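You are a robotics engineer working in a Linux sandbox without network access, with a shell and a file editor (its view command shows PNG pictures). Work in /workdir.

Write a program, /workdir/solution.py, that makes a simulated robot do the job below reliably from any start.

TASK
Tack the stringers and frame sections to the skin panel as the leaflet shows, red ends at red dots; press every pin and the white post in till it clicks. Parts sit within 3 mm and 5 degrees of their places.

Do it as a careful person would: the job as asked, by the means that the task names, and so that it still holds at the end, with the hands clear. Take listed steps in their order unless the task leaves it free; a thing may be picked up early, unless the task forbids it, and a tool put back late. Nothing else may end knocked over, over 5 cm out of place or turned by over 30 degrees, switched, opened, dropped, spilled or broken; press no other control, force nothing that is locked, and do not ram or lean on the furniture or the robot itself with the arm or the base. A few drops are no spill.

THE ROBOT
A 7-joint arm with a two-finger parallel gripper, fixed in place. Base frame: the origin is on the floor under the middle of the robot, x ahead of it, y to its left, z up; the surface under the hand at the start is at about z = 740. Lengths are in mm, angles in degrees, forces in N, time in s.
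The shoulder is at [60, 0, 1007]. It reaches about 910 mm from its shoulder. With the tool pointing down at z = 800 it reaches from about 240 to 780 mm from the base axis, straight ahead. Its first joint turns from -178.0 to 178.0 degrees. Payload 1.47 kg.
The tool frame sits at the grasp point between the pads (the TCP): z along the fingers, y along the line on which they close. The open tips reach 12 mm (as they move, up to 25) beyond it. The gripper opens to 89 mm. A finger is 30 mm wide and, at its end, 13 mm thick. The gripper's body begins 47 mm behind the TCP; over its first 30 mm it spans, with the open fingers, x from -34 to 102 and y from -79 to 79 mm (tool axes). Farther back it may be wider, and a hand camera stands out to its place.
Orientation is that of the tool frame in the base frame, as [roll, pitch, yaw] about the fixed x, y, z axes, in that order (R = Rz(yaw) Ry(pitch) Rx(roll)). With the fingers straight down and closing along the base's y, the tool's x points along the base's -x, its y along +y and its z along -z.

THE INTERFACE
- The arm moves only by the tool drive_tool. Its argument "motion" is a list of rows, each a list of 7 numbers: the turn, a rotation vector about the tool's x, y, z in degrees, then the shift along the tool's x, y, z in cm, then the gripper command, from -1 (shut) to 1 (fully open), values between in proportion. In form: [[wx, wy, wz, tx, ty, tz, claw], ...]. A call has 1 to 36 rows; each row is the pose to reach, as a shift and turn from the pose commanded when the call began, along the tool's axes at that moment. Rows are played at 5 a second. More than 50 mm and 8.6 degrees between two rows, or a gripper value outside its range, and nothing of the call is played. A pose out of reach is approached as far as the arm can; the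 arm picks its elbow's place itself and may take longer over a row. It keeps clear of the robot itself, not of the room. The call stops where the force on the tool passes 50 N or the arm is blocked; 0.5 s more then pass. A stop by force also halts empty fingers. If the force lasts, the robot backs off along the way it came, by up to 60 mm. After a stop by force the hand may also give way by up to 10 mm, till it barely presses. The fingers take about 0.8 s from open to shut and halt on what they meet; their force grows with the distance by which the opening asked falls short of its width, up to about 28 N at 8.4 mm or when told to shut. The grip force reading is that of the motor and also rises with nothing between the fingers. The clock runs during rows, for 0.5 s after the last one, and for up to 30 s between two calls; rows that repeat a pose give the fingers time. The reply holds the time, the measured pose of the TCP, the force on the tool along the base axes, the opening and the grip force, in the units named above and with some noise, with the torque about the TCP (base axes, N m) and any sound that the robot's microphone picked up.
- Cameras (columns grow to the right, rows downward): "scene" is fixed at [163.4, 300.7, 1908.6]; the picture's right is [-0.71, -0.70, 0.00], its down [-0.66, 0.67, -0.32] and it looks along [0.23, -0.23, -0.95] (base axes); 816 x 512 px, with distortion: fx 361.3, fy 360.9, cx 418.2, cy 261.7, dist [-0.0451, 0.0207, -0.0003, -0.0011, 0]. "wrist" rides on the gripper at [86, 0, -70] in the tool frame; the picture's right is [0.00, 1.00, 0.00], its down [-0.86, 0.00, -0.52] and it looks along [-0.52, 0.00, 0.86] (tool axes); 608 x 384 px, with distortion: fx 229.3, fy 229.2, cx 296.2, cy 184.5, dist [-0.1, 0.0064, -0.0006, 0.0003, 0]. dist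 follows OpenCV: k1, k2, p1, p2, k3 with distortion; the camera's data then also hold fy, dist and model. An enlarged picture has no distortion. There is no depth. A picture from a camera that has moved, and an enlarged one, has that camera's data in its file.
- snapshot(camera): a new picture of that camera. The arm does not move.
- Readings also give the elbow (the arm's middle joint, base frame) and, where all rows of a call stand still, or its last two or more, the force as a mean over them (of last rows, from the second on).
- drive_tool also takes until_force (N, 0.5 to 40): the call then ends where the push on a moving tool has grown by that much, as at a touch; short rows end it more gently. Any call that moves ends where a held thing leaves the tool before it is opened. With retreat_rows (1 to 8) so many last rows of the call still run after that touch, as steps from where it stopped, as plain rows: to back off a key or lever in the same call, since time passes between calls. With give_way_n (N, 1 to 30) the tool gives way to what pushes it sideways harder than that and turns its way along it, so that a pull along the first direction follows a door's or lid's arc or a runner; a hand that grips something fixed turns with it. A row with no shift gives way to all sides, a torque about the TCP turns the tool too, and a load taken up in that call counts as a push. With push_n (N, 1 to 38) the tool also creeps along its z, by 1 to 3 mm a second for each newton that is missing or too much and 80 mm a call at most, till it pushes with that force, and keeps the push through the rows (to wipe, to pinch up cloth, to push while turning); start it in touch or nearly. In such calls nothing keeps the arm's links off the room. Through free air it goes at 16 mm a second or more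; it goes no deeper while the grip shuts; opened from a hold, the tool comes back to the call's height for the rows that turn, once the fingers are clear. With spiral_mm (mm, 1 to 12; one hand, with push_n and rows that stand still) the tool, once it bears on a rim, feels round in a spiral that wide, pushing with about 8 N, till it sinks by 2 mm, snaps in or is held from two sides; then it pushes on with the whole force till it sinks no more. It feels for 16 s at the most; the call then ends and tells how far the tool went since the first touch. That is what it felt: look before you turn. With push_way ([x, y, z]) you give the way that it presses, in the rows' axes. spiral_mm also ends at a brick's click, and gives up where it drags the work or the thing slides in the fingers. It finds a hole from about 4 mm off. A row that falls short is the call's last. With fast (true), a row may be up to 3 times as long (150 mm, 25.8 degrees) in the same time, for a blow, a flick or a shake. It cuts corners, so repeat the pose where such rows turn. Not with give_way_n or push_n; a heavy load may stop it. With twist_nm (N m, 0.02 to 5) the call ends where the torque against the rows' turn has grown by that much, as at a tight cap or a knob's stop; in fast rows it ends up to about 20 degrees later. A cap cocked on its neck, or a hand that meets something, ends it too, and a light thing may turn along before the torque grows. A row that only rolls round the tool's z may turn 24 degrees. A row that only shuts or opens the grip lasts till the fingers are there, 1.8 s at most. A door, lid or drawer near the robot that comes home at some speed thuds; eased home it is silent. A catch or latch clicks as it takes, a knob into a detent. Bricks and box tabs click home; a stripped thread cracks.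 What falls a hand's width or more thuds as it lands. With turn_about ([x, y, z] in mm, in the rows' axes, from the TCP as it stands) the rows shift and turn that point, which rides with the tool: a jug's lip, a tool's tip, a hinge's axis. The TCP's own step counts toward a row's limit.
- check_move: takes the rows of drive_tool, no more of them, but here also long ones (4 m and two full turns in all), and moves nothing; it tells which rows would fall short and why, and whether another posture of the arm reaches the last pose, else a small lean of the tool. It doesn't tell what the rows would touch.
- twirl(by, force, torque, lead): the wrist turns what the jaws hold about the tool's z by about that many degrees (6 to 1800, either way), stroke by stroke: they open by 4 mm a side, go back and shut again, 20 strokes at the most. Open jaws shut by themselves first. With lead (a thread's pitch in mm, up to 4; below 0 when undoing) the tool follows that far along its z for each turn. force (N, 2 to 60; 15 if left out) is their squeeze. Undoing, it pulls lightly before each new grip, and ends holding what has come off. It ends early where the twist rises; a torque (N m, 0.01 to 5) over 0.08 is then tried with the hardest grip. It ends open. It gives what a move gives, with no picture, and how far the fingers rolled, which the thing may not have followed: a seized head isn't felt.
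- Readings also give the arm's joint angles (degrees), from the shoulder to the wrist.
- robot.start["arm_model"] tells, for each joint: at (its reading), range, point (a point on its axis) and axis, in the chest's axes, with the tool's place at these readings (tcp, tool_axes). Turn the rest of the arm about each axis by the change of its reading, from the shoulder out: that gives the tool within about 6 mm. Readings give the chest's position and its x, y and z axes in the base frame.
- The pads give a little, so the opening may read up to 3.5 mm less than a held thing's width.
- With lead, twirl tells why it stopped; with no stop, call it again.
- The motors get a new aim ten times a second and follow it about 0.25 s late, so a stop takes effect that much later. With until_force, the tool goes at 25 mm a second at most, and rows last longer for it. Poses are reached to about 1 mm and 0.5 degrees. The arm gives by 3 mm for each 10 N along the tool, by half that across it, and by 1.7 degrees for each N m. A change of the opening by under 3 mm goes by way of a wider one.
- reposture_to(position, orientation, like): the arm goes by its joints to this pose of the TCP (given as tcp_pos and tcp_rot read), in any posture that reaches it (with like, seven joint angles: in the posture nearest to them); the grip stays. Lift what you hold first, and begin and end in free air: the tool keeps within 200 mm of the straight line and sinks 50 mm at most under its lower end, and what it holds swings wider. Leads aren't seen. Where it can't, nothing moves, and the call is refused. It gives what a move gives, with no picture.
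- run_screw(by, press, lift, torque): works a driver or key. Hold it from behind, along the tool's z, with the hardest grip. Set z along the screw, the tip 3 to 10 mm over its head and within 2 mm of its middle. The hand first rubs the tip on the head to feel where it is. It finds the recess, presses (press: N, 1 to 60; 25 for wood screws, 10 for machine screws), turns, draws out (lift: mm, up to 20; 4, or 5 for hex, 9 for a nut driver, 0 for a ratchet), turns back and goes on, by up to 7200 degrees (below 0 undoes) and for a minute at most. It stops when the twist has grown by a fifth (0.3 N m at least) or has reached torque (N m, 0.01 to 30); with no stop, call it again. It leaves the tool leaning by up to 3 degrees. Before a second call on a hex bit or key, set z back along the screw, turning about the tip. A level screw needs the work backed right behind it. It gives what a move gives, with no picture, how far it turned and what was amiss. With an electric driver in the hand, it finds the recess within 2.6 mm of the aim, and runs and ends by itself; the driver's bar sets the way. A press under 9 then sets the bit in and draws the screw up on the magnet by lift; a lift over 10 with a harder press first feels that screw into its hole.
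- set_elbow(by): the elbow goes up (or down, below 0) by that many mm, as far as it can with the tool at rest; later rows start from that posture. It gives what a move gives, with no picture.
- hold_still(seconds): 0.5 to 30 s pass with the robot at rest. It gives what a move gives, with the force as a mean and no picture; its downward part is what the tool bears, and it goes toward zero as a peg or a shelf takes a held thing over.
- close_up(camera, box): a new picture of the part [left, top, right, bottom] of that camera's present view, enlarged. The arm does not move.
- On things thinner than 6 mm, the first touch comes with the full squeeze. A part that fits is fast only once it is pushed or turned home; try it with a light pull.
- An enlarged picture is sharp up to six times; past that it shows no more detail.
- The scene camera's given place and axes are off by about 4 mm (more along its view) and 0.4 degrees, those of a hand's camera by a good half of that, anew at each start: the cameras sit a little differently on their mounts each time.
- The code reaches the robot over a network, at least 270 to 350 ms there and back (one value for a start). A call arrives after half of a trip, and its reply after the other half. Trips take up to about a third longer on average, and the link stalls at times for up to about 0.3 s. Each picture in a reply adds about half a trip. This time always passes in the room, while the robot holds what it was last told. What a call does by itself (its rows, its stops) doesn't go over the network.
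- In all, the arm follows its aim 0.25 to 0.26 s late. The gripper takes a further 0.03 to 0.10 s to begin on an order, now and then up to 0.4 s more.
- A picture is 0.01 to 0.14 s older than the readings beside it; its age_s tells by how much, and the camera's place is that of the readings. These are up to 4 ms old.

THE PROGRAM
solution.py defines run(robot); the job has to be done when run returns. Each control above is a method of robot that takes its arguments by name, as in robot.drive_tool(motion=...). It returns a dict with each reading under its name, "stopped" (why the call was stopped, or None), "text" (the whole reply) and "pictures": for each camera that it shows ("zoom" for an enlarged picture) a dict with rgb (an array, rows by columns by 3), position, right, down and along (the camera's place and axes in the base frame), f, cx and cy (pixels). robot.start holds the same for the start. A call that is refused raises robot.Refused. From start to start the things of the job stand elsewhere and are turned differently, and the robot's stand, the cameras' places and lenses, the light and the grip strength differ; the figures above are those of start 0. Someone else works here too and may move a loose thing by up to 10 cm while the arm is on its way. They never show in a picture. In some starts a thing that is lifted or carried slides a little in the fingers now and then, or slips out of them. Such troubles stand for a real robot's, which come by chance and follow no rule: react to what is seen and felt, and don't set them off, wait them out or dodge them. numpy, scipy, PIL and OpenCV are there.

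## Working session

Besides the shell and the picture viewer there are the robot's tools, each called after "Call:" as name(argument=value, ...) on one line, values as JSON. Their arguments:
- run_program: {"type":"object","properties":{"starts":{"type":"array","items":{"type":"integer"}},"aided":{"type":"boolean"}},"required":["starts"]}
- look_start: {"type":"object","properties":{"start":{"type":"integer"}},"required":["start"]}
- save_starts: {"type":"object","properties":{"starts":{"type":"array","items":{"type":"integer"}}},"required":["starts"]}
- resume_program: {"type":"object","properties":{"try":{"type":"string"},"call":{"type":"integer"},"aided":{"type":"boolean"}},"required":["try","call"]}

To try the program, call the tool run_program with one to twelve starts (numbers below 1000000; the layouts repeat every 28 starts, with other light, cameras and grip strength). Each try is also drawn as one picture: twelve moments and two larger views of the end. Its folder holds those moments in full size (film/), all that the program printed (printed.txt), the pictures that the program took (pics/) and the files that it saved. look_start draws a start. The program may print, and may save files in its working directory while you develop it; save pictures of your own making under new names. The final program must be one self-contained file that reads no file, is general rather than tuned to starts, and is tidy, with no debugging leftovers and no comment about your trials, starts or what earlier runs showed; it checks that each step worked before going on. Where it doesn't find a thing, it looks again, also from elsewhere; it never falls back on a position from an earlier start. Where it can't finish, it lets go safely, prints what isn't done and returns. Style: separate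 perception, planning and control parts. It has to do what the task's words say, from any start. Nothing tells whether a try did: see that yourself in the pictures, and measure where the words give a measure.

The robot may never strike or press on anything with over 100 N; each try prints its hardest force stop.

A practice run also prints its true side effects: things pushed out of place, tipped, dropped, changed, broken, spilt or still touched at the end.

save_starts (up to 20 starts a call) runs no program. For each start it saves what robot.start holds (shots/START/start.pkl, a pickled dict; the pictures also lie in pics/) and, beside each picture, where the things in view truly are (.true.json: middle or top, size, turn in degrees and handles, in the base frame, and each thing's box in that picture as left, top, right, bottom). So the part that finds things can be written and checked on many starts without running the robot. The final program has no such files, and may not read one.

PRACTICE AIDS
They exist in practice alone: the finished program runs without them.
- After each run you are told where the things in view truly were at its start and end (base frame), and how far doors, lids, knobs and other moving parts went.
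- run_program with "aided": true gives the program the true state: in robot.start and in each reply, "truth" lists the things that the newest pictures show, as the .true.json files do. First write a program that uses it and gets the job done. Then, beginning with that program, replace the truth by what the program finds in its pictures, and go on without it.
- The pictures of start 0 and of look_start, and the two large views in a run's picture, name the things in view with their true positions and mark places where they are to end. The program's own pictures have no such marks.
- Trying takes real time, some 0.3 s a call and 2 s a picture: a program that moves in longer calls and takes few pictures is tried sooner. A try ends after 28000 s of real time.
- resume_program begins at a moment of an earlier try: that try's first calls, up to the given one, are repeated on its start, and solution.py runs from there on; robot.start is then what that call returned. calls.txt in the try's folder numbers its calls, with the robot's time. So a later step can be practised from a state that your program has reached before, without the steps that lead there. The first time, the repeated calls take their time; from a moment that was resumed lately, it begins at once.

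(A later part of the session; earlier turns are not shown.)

Call:
run_program(starts=[3,6,8,7,33], aided=true)

```text
start 3: the program ran to its end; ended at 528 s after 307 calls; force stops 0; side effects: none; picture: runs/042_start3/film.png
truly, at the start (base frame, mm): stringer middle [451.0, 308.0, 751.0], turned 0.0 degrees; frame section middle [476.0, -167.0, 760.0], turned -90.0 degrees; stringer middle [451.0, 373.0, 751.0], turned 0.0 degrees; frame section middle [476.0, -239.0, 760.0], turned -90.0 degrees; gold tack pin middle [670.0, 337.0, 746.0], turned -104.0 degrees; gold tack pin middle [329.0, 549.0, 746.0], turned -29.0 degrees; gold tack pin middle [663.0, 432.0, 746.0], turned 17.0 degrees; gold tack pin middle [270.0, 432.0, 746.0], turned -169.0 degrees; gold tack pin middle [503.0, 556.0, 746.0], turned 87.0 degrees; gold tack pin middle [619.0, 456.0, 746.0], turned -41.0 degrees; black tack pin middle [295.0, -137.0, 746.0], turned 163.0 degrees; black tack pin middle [383.0, -412.0, 746.0], turned 149.0 degrees; black tack pin middle [262.0, -218.0, 746.0], turned -68.0 degrees; black tack pin middle [305.0, -281.0, 746.0], turned 148.0 degrees; black tack pin middle [317.0, -389.0, 746.0], turned 85.0 degrees; black tack pin middle [677.0, -320.0, 746.0], turned -39.0 degrees
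truly, at the end (base frame, mm): stringer middle [463.0, 309.0, 750.0], turned -8.0 degrees; frame section middle [470.0, -148.0, 754.0], turned 69.0 degrees; stringer middle [432.0, 315.0, 767.0], turned 3.0 degrees; frame section middle [405.0, 40.0, 767.0], turned 73.0 degrees; gold tack pin middle [358.0, 122.0, 768.0], turned -102.0 degrees; gold tack pin middle [329.0, 549.0, 746.0], turned -29.0 degrees; gold tack pin middle [663.0, 432.0, 746.0], turned 17.0 degrees; gold tack pin middle [270.0, 432.0, 746.0], turned -169.0 degrees; gold tack pin middle [503.0, 556.0, 746.0], turned 87.0 degrees; gold tack pin middle [541.0, 139.0, 768.0], turned -49.0 degrees; black tack pin middle [295.0, -137.0, 746.0], turned 163.0 degrees; black tack pin middle [383.0, -412.0, 746.0], turned 149.0 degrees; black tack pin middle [262.0, -218.0, 746.0], turned -68.0 degrees; black tack pin middle [305.0, -281.0, 746.0], turned 148.0 degrees; black tack pin middle [317.0, -389.0, 746.0], turned 85.0 degrees; black tack pin middle [426.0, 117.0, 768.0], turned -11.0 degrees
gold [-83.  54.   7.] 87; black [-15.  49.   7.] 87; post [-36. 110.  10.] 91; gold [30. 97.  7.] 87; strin [ 22. 243. -11.] 73; frame [-36. -28.   6.] 129; strin [ -9. 247.   6.] 94; frame [  30. -216.   -7.] 157; wall 573 cpu 24 refused 0

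start 6: the program ran to its end; ended at 557 s after 304 calls; force stops 0; side effects: skin black3 on the floor; picture: runs/042_start6/film.png
truly, at the start (base frame, mm): stringer middle [251.0, 487.0, 751.0], turned 45.0 degrees; frame section middle [605.0, 168.0, 760.0], turned -45.0 degrees; stringer middle [205.0, 533.0, 751.0], turned 45.0 degrees; frame section middle [656.0, 117.0, 760.0], turned -45.0 degrees; gold tack pin middle [46.0, 537.0, 746.0], turned 172.0 degrees; gold tack pin middle [195.0, 772.0, 746.0], turned 180.0 degrees; gold tack pin middle [278.0, 749.0, 746.0], turned -143.0 degrees; gold tack pin middle [156.0, 597.0, 768.0], turned -45.0 degrees; gold tack pin middle [15.0, 620.0, 746.0], turned 58.0 degrees; black tack pin middle [427.0, 86.0, 746.0], turned -140.0 degrees; black tack pin middle [913.0, 161.0, 746.0], turned -108.0 degrees; black tack pin middle [657.0, -106.0, 746.0], turned -156.0 degrees; black tack pin middle [324.0, 146.0, 746.0], turned -101.0 degrees; black tack pin middle [728.0, -68.0, 746.0], turned 80.0 degrees; black tack pin middle [710.0, 299.0, 746.0], turned -88.0 degrees; white cable post middle [444.0, 22.0, 749.0], turned 69.0 degrees
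truly, at the end (base frame, mm): stringer middle [289.0, 459.0, 764.0], turned -14.0 degrees; frame section middle [480.0, 269.0, 767.0], turned 148.0 degrees; stringer middle [317.0, 353.0, 772.0], turned -10.0 degrees; frame section middle [554.0, 244.0, 767.0], turned 157.0 degrees; gold tack pin middle [46.0, 537.0, 746.0], turned 172.0 degrees; gold tack pin middle [195.0, 772.0, 746.0], turned 180.0 degrees; gold tack pin middle [327.0, 133.0, 746.0], turned -102.0 degrees; gold tack pin middle [156.0, 597.0, 768.0], turned -45.0 degrees; gold tack pin middle [15.0, 620.0, 746.0], turned 58.0 degrees; gold tack pin middle [325.0, 319.0, 768.0], turned 68.0 degrees; black tack pin middle [427.0, 86.0, 746.0], turned -140.0 degrees; black tack pin middle [541.0, 504.0, 746.0], turned -174.0 degrees; black tack pin middle [657.0, -106.0, 746.0], turned -156.0 degrees; black tack pin middle [728.0, -68.0, 746.0], turned 80.0 degrees; black tack pin middle [710.0, 299.0, 746.0], turned -88.0 degrees; white cable post middle [262.0, 285.0, 771.0], turned -99.0 degrees
gold [18. 30.  6.] 87; black [74. 90.  6.] 87; post [-42. 124.   9.] 90; gold [-38.  72.   6.] 87; strin [-13. 130.   4.] 133; frame [  54. -150.   14.] 109; strin [ 18. 192.   2.] 129; frame [ 18. -77.   5.] 129; wall 610 cpu 22 refused 0

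start 8: the program ran to its end; ended at 292 s after 161 calls; force stops 0; side effects: none; picture: runs/042_start8/film.png
truly, at the start (base frame, mm): stringer middle [486.0, 131.0, 751.0], turned 0.0 degrees; frame section middle [511.0, -344.0, 760.0], turned -90.0 degrees; stringer middle [486.0, 196.0, 751.0], turned 0.0 degrees; frame section middle [511.0, -416.0, 760.0], turned -90.0 degrees; gold tack pin middle [315.0, 289.0, 746.0], turned 140.0 degrees; gold tack pin middle [290.0, 247.0, 746.0], turned 28.0 degrees; gold tack pin middle [401.0, 329.0, 746.0], turned -49.0 degrees; gold tack pin middle [632.0, 274.0, 746.0], turned -64.0 degrees; gold tack pin middle [367.0, 358.0, 746.0], turned -90.0 degrees; gold tack pin middle [332.0, 341.0, 746.0], turned 52.0 degrees; black tack pin middle [682.0, -504.0, 746.0], turned -19.0 degrees; black tack pin middle [733.0, -411.0, 746.0], turned 149.0 degrees; black tack pin middle [306.0, -511.0, 746.0], turned 130.0 degrees; black tack pin middle [379.0, -607.0, 746.0], turned 162.0 degrees; black tack pin middle [345.0, -460.0, 746.0], turned -110.0 degrees; black tack pin middle [487.0, -591.0, 746.0], turned 94.0 degrees
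truly, at the end (base frame, mm): stringer middle [486.0, 131.0, 751.0], turned 0.0 degrees; frame section middle [511.0, -344.0, 760.0], turned -90.0 degrees; stringer middle [486.0, 196.0, 751.0], turned 0.0 degrees; frame section middle [511.0, -416.0, 760.0], turned -90.0 degrees; gold tack pin middle [315.0, 289.0, 746.0], turned 140.0 degrees; gold tack pin middle [290.0, 247.0, 746.0], turned 28.0 degrees; gold tack pin middle [401.0, 329.0, 746.0], turned -49.0 degrees; gold tack pin middle [482.0, 26.0, 768.0], turned 124.0 degrees; gold tack pin middle [367.0, 358.0, 746.0], turned -90.0 degrees; gold tack pin middle [332.0, 341.0, 746.0], turned 52.0 degrees; black tack pin middle [682.0, -504.0, 746.0], turned -19.0 degrees; black tack pin middle [436.0, -260.0, 768.0], turned 149.0 degrees; black tack pin middle [306.0, -511.0, 746.0], turned 130.0 degrees; black tack pin middle [379.0, -607.0, 746.0], turned 162.0 degrees; black tack pin middle [345.0, -460.0, 746.0], turned -110.0 degrees; black tack pin middle [487.0, -586.0, 746.0], turned 97.0 degrees
gold [  6. 134.   6.] 87; T a black pin has left the fingers; black [ -40. -152.    6.] 87; EXC ValueError('min() iterable argument is empty') 2174
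wall 333 cpu 18 refused 0

start 7: the program ran to its end; ended at 269 s after 138 calls; force stops 0; side effects: none; picture: runs/042_start7/film.png
truly, at the start (base frame, mm): stringer middle [486.0, 273.0, 751.0], turned 0.0 degrees; frame section middle [511.0, -203.0, 760.0], turned -90.0 degrees; stringer middle [474.0, 342.0, 751.0], turned 0.0 degrees; frame section middle [511.0, -275.0, 760.0], turned -90.0 degrees; gold tack pin middle [328.0, 155.0, 756.0], turned -63.0 degrees; gold tack pin middle [366.0, 515.0, 746.0], turned -88.0 degrees; gold tack pin middle [721.0, 354.0, 746.0], turned -79.0 degrees; gold tack pin middle [308.0, 482.0, 746.0], turned -127.0 degrees; gold tack pin middle [663.0, 414.0, 746.0], turned 47.0 degrees; gold tack pin middle [546.0, 557.0, 746.0], turned -103.0 degrees; black tack pin middle [485.0, -444.0, 746.0], turned 19.0 degrees; black tack pin middle [651.0, -130.0, 746.0], turned 163.0 degrees; black tack pin middle [316.0, -211.0, 746.0], turned 156.0 degrees; black tack pin middle [461.0, -480.0, 746.0], turned 147.0 degrees; black tack pin middle [673.0, -155.0, 746.0], turned -159.0 degrees; black tack pin middle [295.0, -336.0, 746.0], turned -47.0 degrees
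truly, at the end (base frame, mm): stringer middle [486.0, 273.0, 751.0], turned 0.0 degrees; frame section middle [511.0, -203.0, 760.0], turned -90.0 degrees; stringer middle [474.0, 342.0, 751.0], turned 0.0 degrees; frame section middle [511.0, -275.0, 760.0], turned -90.0 degrees; gold tack pin middle [328.0, 155.0, 756.0], turned -63.0 degrees; gold tack pin middle [366.0, 515.0, 746.0], turned -88.0 degrees; gold tack pin middle [501.0, 62.0, 768.0], turned 43.0 degrees; gold tack pin middle [308.0, 482.0, 746.0], turned -127.0 degrees; gold tack pin middle [663.0, 414.0, 746.0], turned 47.0 degrees; gold tack pin middle [546.0, 557.0, 746.0], turned -103.0 degrees; black tack pin middle [501.0, 99.0, 768.0], turned 24.0 degrees; black tack pin middle [651.0, -130.0, 746.0], turned 163.0 degrees; black tack pin middle [316.0, -211.0, 746.0], turned 156.0 degrees; black tack pin middle [461.0, -480.0, 746.0], turned 147.0 degrees; black tack pin middle [673.0, -155.0, 746.0], turned -159.0 degrees; black tack pin middle [295.0, -336.0, 746.0], turned -47.0 degrees
gold [ -9. -21.   6.] 87; black [23. 65.  6.] 87; EXC ValueError('min() iterable argument is empty') 2174
wall 319 cpu 19 refused 0

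start 33: the program ran to its end; ended at 276 s after 141 calls; force stops 0; side effects: none; picture: runs/042_start33/film.png
truly, at the start (base frame, mm): stringer middle [486.0, 343.0, 751.0], turned 0.0 degrees; frame section middle [511.0, -132.0, 760.0], turned -90.0 degrees; stringer middle [486.0, 408.0, 751.0], turned 0.0 degrees; frame section middle [511.0, -204.0, 760.0], turned -90.0 degrees; gold tack pin middle [338.0, 531.0, 746.0], turned -130.0 degrees; gold tack pin middle [300.0, 199.0, 746.0], turned -28.0 degrees; gold tack pin middle [307.0, 424.0, 746.0], turned -33.0 degrees; gold tack pin middle [389.0, 608.0, 746.0], turned -79.0 degrees; gold tack pin middle [569.0, 535.0, 746.0], turned 134.0 degrees; gold tack pin middle [446.0, 600.0, 746.0], turned 121.0 degrees; black tack pin middle [464.0, -357.0, 746.0], turned -52.0 degrees; black tack pin middle [288.0, -46.0, 746.0], turned -173.0 degrees; black tack pin middle [572.0, -327.0, 746.0], turned 48.0 degrees; black tack pin middle [706.0, -303.0, 746.0], turned 145.0 degrees; black tack pin middle [651.0, -168.0, 746.0], turned 94.0 degrees; black tack pin middle [695.0, -231.0, 746.0], turned -99.0 degrees
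truly, at the end (base frame, mm): stringer middle [486.0, 343.0, 751.0], turned 0.0 degrees; frame section middle [511.0, -132.0, 760.0], turned -90.0 degrees; stringer middle [486.0, 408.0, 751.0], turned 0.0 degrees; frame section middle [511.0, -204.0, 760.0], turned -90.0 degrees; gold tack pin middle [338.0, 531.0, 746.0], turned -130.0 degrees; gold tack pin middle [403.0, 46.0, 768.0], turned -39.0 degrees; gold tack pin middle [307.0, 424.0, 746.0], turned -33.0 degrees; gold tack pin middle [389.0, 608.0, 746.0], turned -79.0 degrees; gold tack pin middle [569.0, 535.0, 746.0], turned 134.0 degrees; gold tack pin middle [446.0, 600.0, 746.0], turned 121.0 degrees; black tack pin middle [464.0, -357.0, 746.0], turned -52.0 degrees; black tack pin middle [288.0, -46.0, 746.0], turned -173.0 degrees; black tack pin middle [572.0, -327.0, 746.0], turned 48.0 degrees; black tack pin middle [497.0, 31.0, 768.0], turned 150.0 degrees; black tack pin middle [651.0, -168.0, 746.0], turned 94.0 degrees; black tack pin middle [695.0, -231.0, 746.0], turned -99.0 degrees
gold [-73. -58.   6.] 87; black [ 21. -73.   6.] 87; EXC ValueError('min() iterable argument is empty') 2174
wall 311 cpu 18 refused 0
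```

```bash
cd /workdir; ls; wc -l src/*; cat dev/build.sh
```

```text
__pycache__
dev
pics
runs
shots
solution.py
src
start0
  170 src/00_head.py
  140 src/10_drawing.py
  137 src/20_view.py
   63 src/25_panel.py
  136 src/30_study.py
   90 src/32_bars.py
  218 src/34_pins.py
  166 src/40_kinematics.py
  167 src/45_paths.py
  219 src/50_grasps.py
  132 src/60_arm.py
  148 src/70_lookout.py
  189 src/75_hands.py
  136 src/80_job.py
 2111 total
#!/bin/bash
# build.sh [extra files...]: src/*.py + extras -> solution.py ; also dev/lib.py for offline use
cd /workdir; python3 - "$@" <<'P'
import glob,sys
j=lambda fs:'\n\n\n'.join(open(f).read().strip('\n') for f in fs)+'\n'
S=sorted(glob.glob('src/*.py')); open('dev/lib.py','w').write(j(S)); open('solution.py','w').write(j(S+sys.argv[1:]))
P
python3 -m py_compile solution.py && wc -l solution.py; python3 -m pyflakes solution.py 2>/dev/null | head
```

```bash
cd /workdir; cat src/00_head.py src/10_drawing.py src/20_view.py
```

```text
"""Tack two stringers and two frame sections to the skin panel, then set the white post.

Parts of this file: geometry, the drawing of the workpiece and its bench, perception,
planning, control, and the job itself. Lengths are in mm, angles in radians unless a
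name or a docstring says degrees, forces in N.
"""
import functools
import itertools
from dataclasses import dataclass

import cv2
import numpy as np
from scipy.optimize import least_squares
from scipy.spatial.transform import Rotation


class Trouble(Exception):
    """A step did not work; the caller may look again and retry."""


# ======================================================================================
# Geometry
# ======================================================================================

UP = np.array([0.0, 0.0, 1.0])
DEG = np.pi / 180


def unit(v):
    v = np.asarray(v, float)
    return v / (np.linalg.norm(v, axis=-1, keepdims=True) + 1e-12)


def heading(angle):
    """Level unit vectors at these bearings."""
    return np.stack([np.cos(angle), np.sin(angle), np.zeros_like(angle, float)], -1)


def bearing(v):
    return np.arctan2(v[1], v[0])


def wrap(angle):
    return (angle + np.pi) % (2 * np.pi) - np.pi


def angle_between(a, b):
    return np.arccos(np.clip(np.dot(unit(a), unit(b)), -1, 1))


def rot_y(angle):
    a = np.asarray(angle, float)
    c, s, o, i = np.cos(a), np.sin(a), np.zeros_like(a), np.ones_like(a)
    return np.stack([c, o, s, o, i, o, -s, o, c], -1).reshape(a.shape + (3, 3))


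def rot_z(angle):
    a = np.asarray(angle, float)
    c, s, o, i = np.cos(a), np.sin(a), np.zeros_like(a), np.ones_like(a)
    return np.stack([c, -s, o, s, c, o, o, o, i], -1).reshape(a.shape + (3, 3))


def turn(rotvec):
    return Rotation.from_rotvec(rotvec).as_matrix()


def turn_between(a, b):
    """The least turn that takes direction a to direction b."""
    axis = np.cross(a, b)
    return turn(unit(axis) * np.arctan2(np.linalg.norm(axis), np.dot(a, b)))


def attitude(facing, tilt=0.0):
    """Tool axes with the fingers down and the camera toward a bearing, then raised by tilt."""
    return rot_z(facing) @ rot_y(-tilt) @ np.diag([1.0, -1.0, -1.0])


class Pose:
    """A place p and axes R (columns). Calling it maps local points to the parent frame."""

    def __init__(self, p=(0, 0, 0), R=None):
        self.p = np.array(p, float)
        self.R = np.eye(3) if R is None else np.array(R, float)

    def __call__(self, points):
        return np.asarray(points, float) @ self.R.T + self.p

    def __matmul__(self, other):
        return Pose(self(other.p), self.R @ other.R)

    def local(self, points):
        return (np.asarray(points, float) - self.p) @ self.R

    def inverse(self):
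        return Pose(-self.p @ self.R, self.R.T)

    def shifted(self, by):
        return Pose(self.p + by, self.R)

    def raised(self, by):
        return self.shifted(UP * by)

    def nudged(self, step):
        """Shifted by step[:3] and turned by step[3:], both along its own axes."""
        return self @ Pose(step[:3], turn(step[3:6]))

    def offset(self, other):
        """Shift and rotation vector from this pose to another, along its own axes."""
        return self.local(other.p), Rotation.from_matrix(self.R.T @ other.R).as_rotvec()

    def aligned(self, other):
        """Moved to another pose's place and x axis, without rolling about that axis."""
        return Pose(other.p, turn_between(self.axis, other.axis) @ self.R)

    @property
    def axis(self):
        return self.R[:, 0]


def pose_along(p, axis):
    """A pose with its x along axis and its y level."""
    x = unit(axis)
    y = unit(np.cross(UP, x)) if abs(x[2]) < 0.9999 else np.array([0.0, 1.0, 0.0])
    y = unit(y - x * (x @ y))
    return Pose(p, np.column_stack([x, y, np.cross(x, y)]))


@dataclass
class Solid:
    """A box, or a cylinder along its x, by its middle and half sizes."""
    pose: Pose
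    half: np.ndarray
    round: bool = False

    def at(self, pose):
        return Solid(pose @ self.pose, self.half, self.round)

    def corners(self):
        """Points whose convex hull is the solid."""
        if self.round:
            a = np.arange(12) * np.pi / 6
            shape = [(x, y, z) for x in (-1, 1) for y, z in zip(np.cos(a), np.sin(a))]
        else:
            shape = list(itertools.product((-1, 1), repeat=3))
        return self.pose(np.array(shape) * self.half)

    def surface(self, step=12.0):
        """Points on the faces of the box round it."""
        return self.pose(shell(*[(-half, half) for half in self.half], step))


def box(x, y, z):
    """A box from its spans."""
    spans = np.array([x, y, z], float)
    return Solid(Pose(spans.mean(1)), np.ptp(spans, axis=1) / 2)


def rod(x, radius):
    return Solid(Pose([np.mean(x), 0, 0]), np.array([np.ptp(x) / 2, radius, radius]), True)


def shell(x, y, z, step):
    """Points on the faces of a box given by its spans."""
    axes = [np.linspace(a, b, int(np.ceil(abs(b - a) / step)) + 1) for a, b in (x, y, z)]
    grid = np.stack(np.meshgrid(*axes, indexing="ij"), -1)
    inner = np.zeros(grid.shape[:3], bool)
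    inner[1:-1, 1:-1, 1:-1] = True
    return grid[~inner]


# ======================================================================================
# The drawing: parts, panel and bench
# ======================================================================================
# Panel frame: origin in the middle of the skin, x toward the leaflet, y to the left.

@dataclass(eq=False)
class PinKind:
    """A turned part. Its x runs from the head to the point; outline lists (x, radius)."""
    name: str
    outline: list
    shoulder: float
    solids: list
    holes: list
    seat: float
    droop: float

    @property
    def head(self):
        return self.outline[0][0]

    @property
    def point(self):
        return self.outline[-1][0]

    @property
    def radius(self):
        return max(r for _, r in self.outline)

    @property
    def shank(self):
        return self.point - self.shoulder

    @property
    def places(self):
        return [Pose([x, y, self.seat + self.shoulder], rot_y(np.pi / 2)) for x, y in self.holes]

    def lying(self, spot, direction):
        """Its middle and axis at rest on a level surface, where its point droops a little."""
        height = self.radius + (self.head + 8) * self.droop
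        return spot + height * UP, unit(unit(direction * [1, 1, 0]) - self.droop * UP)


@dataclass(eq=False)
class BarKind:
    """A Z-section. Its x runs along its holes, away from the red end; y is toward the web."""
    name: str
    half_length: float
    height: float
    flange: float
    edge: float
    web: tuple
    lip: float
    feet: list
    holes: list
    places: list

    @property
    def solids(self):
        along = (-self.half_length, self.half_length)
        return ([box(foot, (self.edge, self.web[1]), (0, self.flange)) for foot in self.feet]
                + [box(along, self.web, (0, self.height)),
                   box(along, (self.web[0], self.lip), (self.height - 3, self.height))])

    @property
    def spine(self):
        """The y midway between the two faces that the fingers grip."""
        return (self.web[0] + self.lip) / 2

    @property
    def cap(self):
        """The middle of the top of the red end."""
        return np.array([7 - self.half_length, self.spine, self.height])


def tack_pin(name, shank, holes, seat):
    outline = [(-25, 6.5), (-24.5, 7), (-21, 7), (-20, 6), (7, 6), (11, 4.5),
               (11, shank), (20.5, shank), (25, 0.5)]
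    solids = [rod((-25, -21), 7), rod((-21, 11), 6), rod((11, 25), shank)]
    return PinKind(name, outline, 11, solids, holes, seat, 0.048)


STRINGER = BarKind("stringer", 160, 22, 2, -8.5, (9, 12), 18.7, [(-160, 160)],
                   [(-150, 3.2), (-120, 2.6), (0, 2.6), (120, 2.6), (150, 3.2)],
                   [Pose([x, 0, 0], rot_z(-np.pi / 2)) for x in (50, -50)])
FRAME = BarKind("frame section", 115, 40, 2.5, -11, (19, 22), 29,
                [(-115, -64), (-26.5, 36.5), (73, 115)],
                [(-108, 3.3), (-88, 3.4), (0, 3.4), (88, 3.4), (108, 3.3)],
                [Pose([0, y, 0]) for y in (65, -65)])
GOLD = tack_pin("gold pin", 2.0, [(x, y) for x in (50, -50) for y in (120, 0, -120)],
                STRINGER.flange)
BLACK = tack_pin("black pin", 2.8, [(x, y) for y in (65, -65) for x in (88, 0, -88)],
                 FRAME.flange)
POST = PinKind("white post",
               [(-21, 8.5), (-20.5, 9), (-18, 9), (-15.5, 6.5), (3.5, 6.5), (5.5, 9), (9, 9),
                (9, 2.9), (17, 2.9), (21, 1)],
               9, [rod((-21, -17), 9), rod((-17, 5), 6.5), rod((5, 9), 9), rod((9, 21), 2.9)],
               [(0, 130)], 0.0, 0.0)
PIN_KINDS = (GOLD, BLACK, POST)

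SKIN_HOLES = np.array([(x, y, 0) for kind in PIN_KINDS for x, y in kind.holes], float)
RED_DOTS = np.array([(50, 165, 0), (-50, 165, 0), (-121, 65, 0), (-121, -65, 0)], float)
DOWELS = [place([kind.holes[end][0], 0, 0])
          for kind in (STRINGER, FRAME) for place in kind.places for end in (0, -1)]
SKIN_HALF = (125, 175)
BENCH_Z = -22.0
BENCH_X, BENCH_Y = (-200, 470), (-650, 650)
NOMINAL_BENCH_HEIGHT = 740.0

PANEL_BASE = box((-131, 131), (-181, 181), (BENCH_Z, 0))
RACKS = [box((-125, 125), (y - 18, y + 18), (BENCH_Z, BENCH_Z + 18)) for y in (385, -385)] + [
    box((-151, -119), (-286, -254), (BENCH_Z, BENCH_Z + 18))]
LEAFLET_HALF_WIDTH = 210
LEAFLET_SLOPE = Pose(R=rot_y(35 * DEG))
LEAFLET = box((-3, 300), (-214, 214), (-2, 335)).at(LEAFLET_SLOPE)
LEAFLET_ZONE = box((0, 320), (-320, 320), (0, 350)).at(Pose([225, 0, BENCH_Z]) @ LEAFLET_SLOPE)
SURROUNDINGS = [
    box((325, 460), (-585, -445), (BENCH_Z, BENCH_Z + 40)),
    box((335, 460), (410, 560), (BENCH_Z, BENCH_Z + 60)),
    box((480, 900), (-2000, 2000), (BENCH_Z, 1500)),
    box((-200, 480), (720, 1500), (BENCH_Z, 80)),
    box((-200, 480), (-1500, -720), (BENCH_Z, 80))]


@dataclass(eq=False)
class Thing:
    """A part somewhere on the bench."""
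    kind: object
    pose: Pose
    score: float = 1.0
    placed: bool = False

    @property
    def solids(self):
        return [solid.at(self.pose) for solid in self.kind.solids]

    @property
    def corners(self):
        return np.vstack([solid.corners() for solid in self.solids])


# ======================================================================================
# Perception: pictures
# ======================================================================================

class View:
    """A picture with its camera, and the hand's state if the camera rides on the hand."""

    def __init__(self, picture, correction=None, tool=None, gap=None):
        self.rgb = np.asarray(picture["rgb"])[..., :3].astype(np.float32)
        u, _, v = np.linalg.svd(np.array([picture[k] for k in ("right", "down", "along")]).T)
        self.given = Pose(picture["position"], u @ v)
        self.camera = self.given @ (correction or Pose())
        self.focal = np.array([picture["f"], picture.get("fy", picture["f"])], float)
        self.centre = np.array([picture["cx"], picture["cy"]], float) - 0.25
        self.bulge = list(picture.get("dist", (0, 0)))[:2]
        self.tool, self.gap = tool, gap

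    def project(self, points, camera=None):
        local = (camera or self.camera).local(points)
        flat = local[..., :2] / np.maximum(local[..., 2:], 1e-3)
        if any(self.bulge):
            r2 = np.minimum((flat ** 2).sum(-1, keepdims=True), 3.5)
            flat *= 1 + r2 * (self.bulge[0] + r2 * self.bulge[1])
        return self.centre + self.focal * flat

    def rays(self, pixels):
        """Unit rays in the base frame through pixels of an undistorted picture."""
        flat = (np.asarray(pixels, float) - self.centre) / self.focal
        return unit(np.concatenate([flat, np.ones_like(flat[..., :1])], -1) @ self.camera.R.T)

    def on_level(self, pixels, z):
        rays = self.rays(pixels)
        return self.camera.p + rays * (z - self.camera.p[2]) / np.minimum(rays[..., 2:], -1e-3)

    def scale(self, point):
        """Pixels per mm at a point."""
        return self.focal[0] / self.camera.local(point)[..., 2]

    def read(self, image, pixels, outside=np.nan):
        """Interpolated values of an image, of this picture's size, at these pixels."""
        shape = pixels.shape[:-1]
        flat = np.clip(pixels.reshape(-1, 2), -9e3, 9e3).astype(np.float32)
        count = len(flat)
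        rows = np.resize(flat, (count // 1024 + 1, 1024, 2))
        values = cv2.remap(image, rows, None, cv2.INTER_LINEAR, borderValue=(outside,) * 4)
        return values.reshape((-1,) + image.shape[2:])[:count].reshape(shape + image.shape[2:])

    def sample(self, image, points, outside=np.nan):
        return self.read(image, self.project(points), outside)

    def cover(self, hulls, grow=0):
        """Mask of the pixels covered by the convex hulls of some point sets."""
        mask = np.zeros(self.rgb.shape[:2], np.uint8)
        for points in hulls:
            points = points[self.camera.local(points)[:, 2] > 5]
            if len(points) > 2:
                outline = cv2.convexHull(np.clip(self.project(points), -2e4, 2e4).astype(np.float32))
                cv2.fillConvexPoly(mask, np.round(outline * 8).astype(np.int32), 1, shift=3)
        return cv2.dilate(mask, disc(grow)) > 0

    def hand_mask(self, grow=4):
        """Mask of the pixels in which the hand sees itself."""
        if self.tool is None:
            return np.zeros(self.rgb.shape[:2], bool)
        face, tip = self.gap / 2, finger_reach(self.gap)
        parts = [box((-30, 33), (-56, 56), (-66, -47))]
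        for side in (1, -1):
            parts += [box((-16, 16), (side * face, side * (face + 14)), (tip - 45, tip)),
                      box((-15, 15), (side * face, side * (face + 36)), (-60, tip - 42))]
        return self.cover([part.at(self.tool).corners() for part in parts], grow)


def disc(radius):
    size = 2 * int(round(radius)) + 1
    return cv2.getStructuringElement(cv2.MORPH_ELLIPSE, (size, size))


def level_grid(frame, x, y, step, z=0.0):
    """Points (rows along x, columns along y) on a level of a frame."""
    xs, ys = np.meshgrid(np.arange(x[0], x[1] + step / 2, step),
                         np.arange(y[0], y[1] + step / 2, step), indexing="ij")
    return frame(np.stack([xs, ys, np.full_like(xs, z, float)], -1))


def blobs(mask):
    """Pixel index arrays (rows, columns) of a mask's connected parts, largest first."""
    count, labels, stats, _ = cv2.connectedComponentsWithStats(mask.astype(np.uint8))
    order = 1 + np.argsort(-stats[1:, cv2.CC_STAT_AREA])
    return [np.nonzero(labels == i) for i in order[:min(count, 80)]]


def is_green(rgb):
    r, g, b = np.moveaxis(rgb, -1, 0)
    return (g > 1.05 * r + 1) & (g > 1.14 * b) & (g < 1.85 * b)


def is_red(rgb):
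    r, g, b = np.moveaxis(rgb, -1, 0)
    return (r > 1.6 * g + 8) & (r > 1.5 * b) & (g < 1.45 * b + 12)


def find_hole(view, frame, radius, search, lighter=0.0):
    """Middle of a dark round hole near the origin of a frame, in its xy plane, or None.

    `lighter` is a picture that is added to the lightness to bring out the hole's rim.
    """
    step = radius / 10
    reach = search + 1.8 * radius
    grid = level_grid(frame, (-reach, reach), (-reach, reach), step)
    patch = view.sample(np.log(view.rgb[..., 1] + 12) + lighter, grid)
    hidden = view.sample(view.hand_mask().astype(np.float32), grid, 1.0) > 0
    patch[hidden] = np.nan
    if np.isnan(patch).mean() > 0.6:
        return None
    r = np.hypot(*np.mgrid[-17:18, -17:18])
    model = np.clip(r - 9.5, 0, 1).astype(np.float32)
    lost = cv2.matchTemplate(np.isnan(patch).astype(np.float32), (r < 14).astype(np.float32),
                             cv2.TM_CCORR) > 0.5
    patch = np.nan_to_num(patch, nan=float(np.nanmedian(patch)))
    fit = cv2.matchTemplate(patch, cv2.GaussianBlur(model, (0, 0), 1.2), cv2.TM_CCOEFF_NORMED)
    fit[lost] = 0
    i, j = np.unravel_index(fit.argmax(), fit.shape)
    if fit[i, j] < 0.6 or not (0 < i < fit.shape[0] - 1 and 0 < j < fit.shape[1] - 1):
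        return None
    window = patch[i:i + 35, j:j + 35]
    if np.median(window[r > 12]) - np.median(window[r < 7]) < 0.15:
        return None
    di, dj = peak(fit[i - 1:i + 2, j]), peak(fit[i, j - 1:j + 2])
    return grid[i + 17, j + 17] + frame.R @ [di * step, dj * step, 0]


def peak(three):
    """Offset of a parabola's top from the middle one of three samples."""
    a, b, c = three
    return np.clip((a - c) / (2 * np.minimum(a - 2 * b + c, -1e-9)), -1, 1)
```

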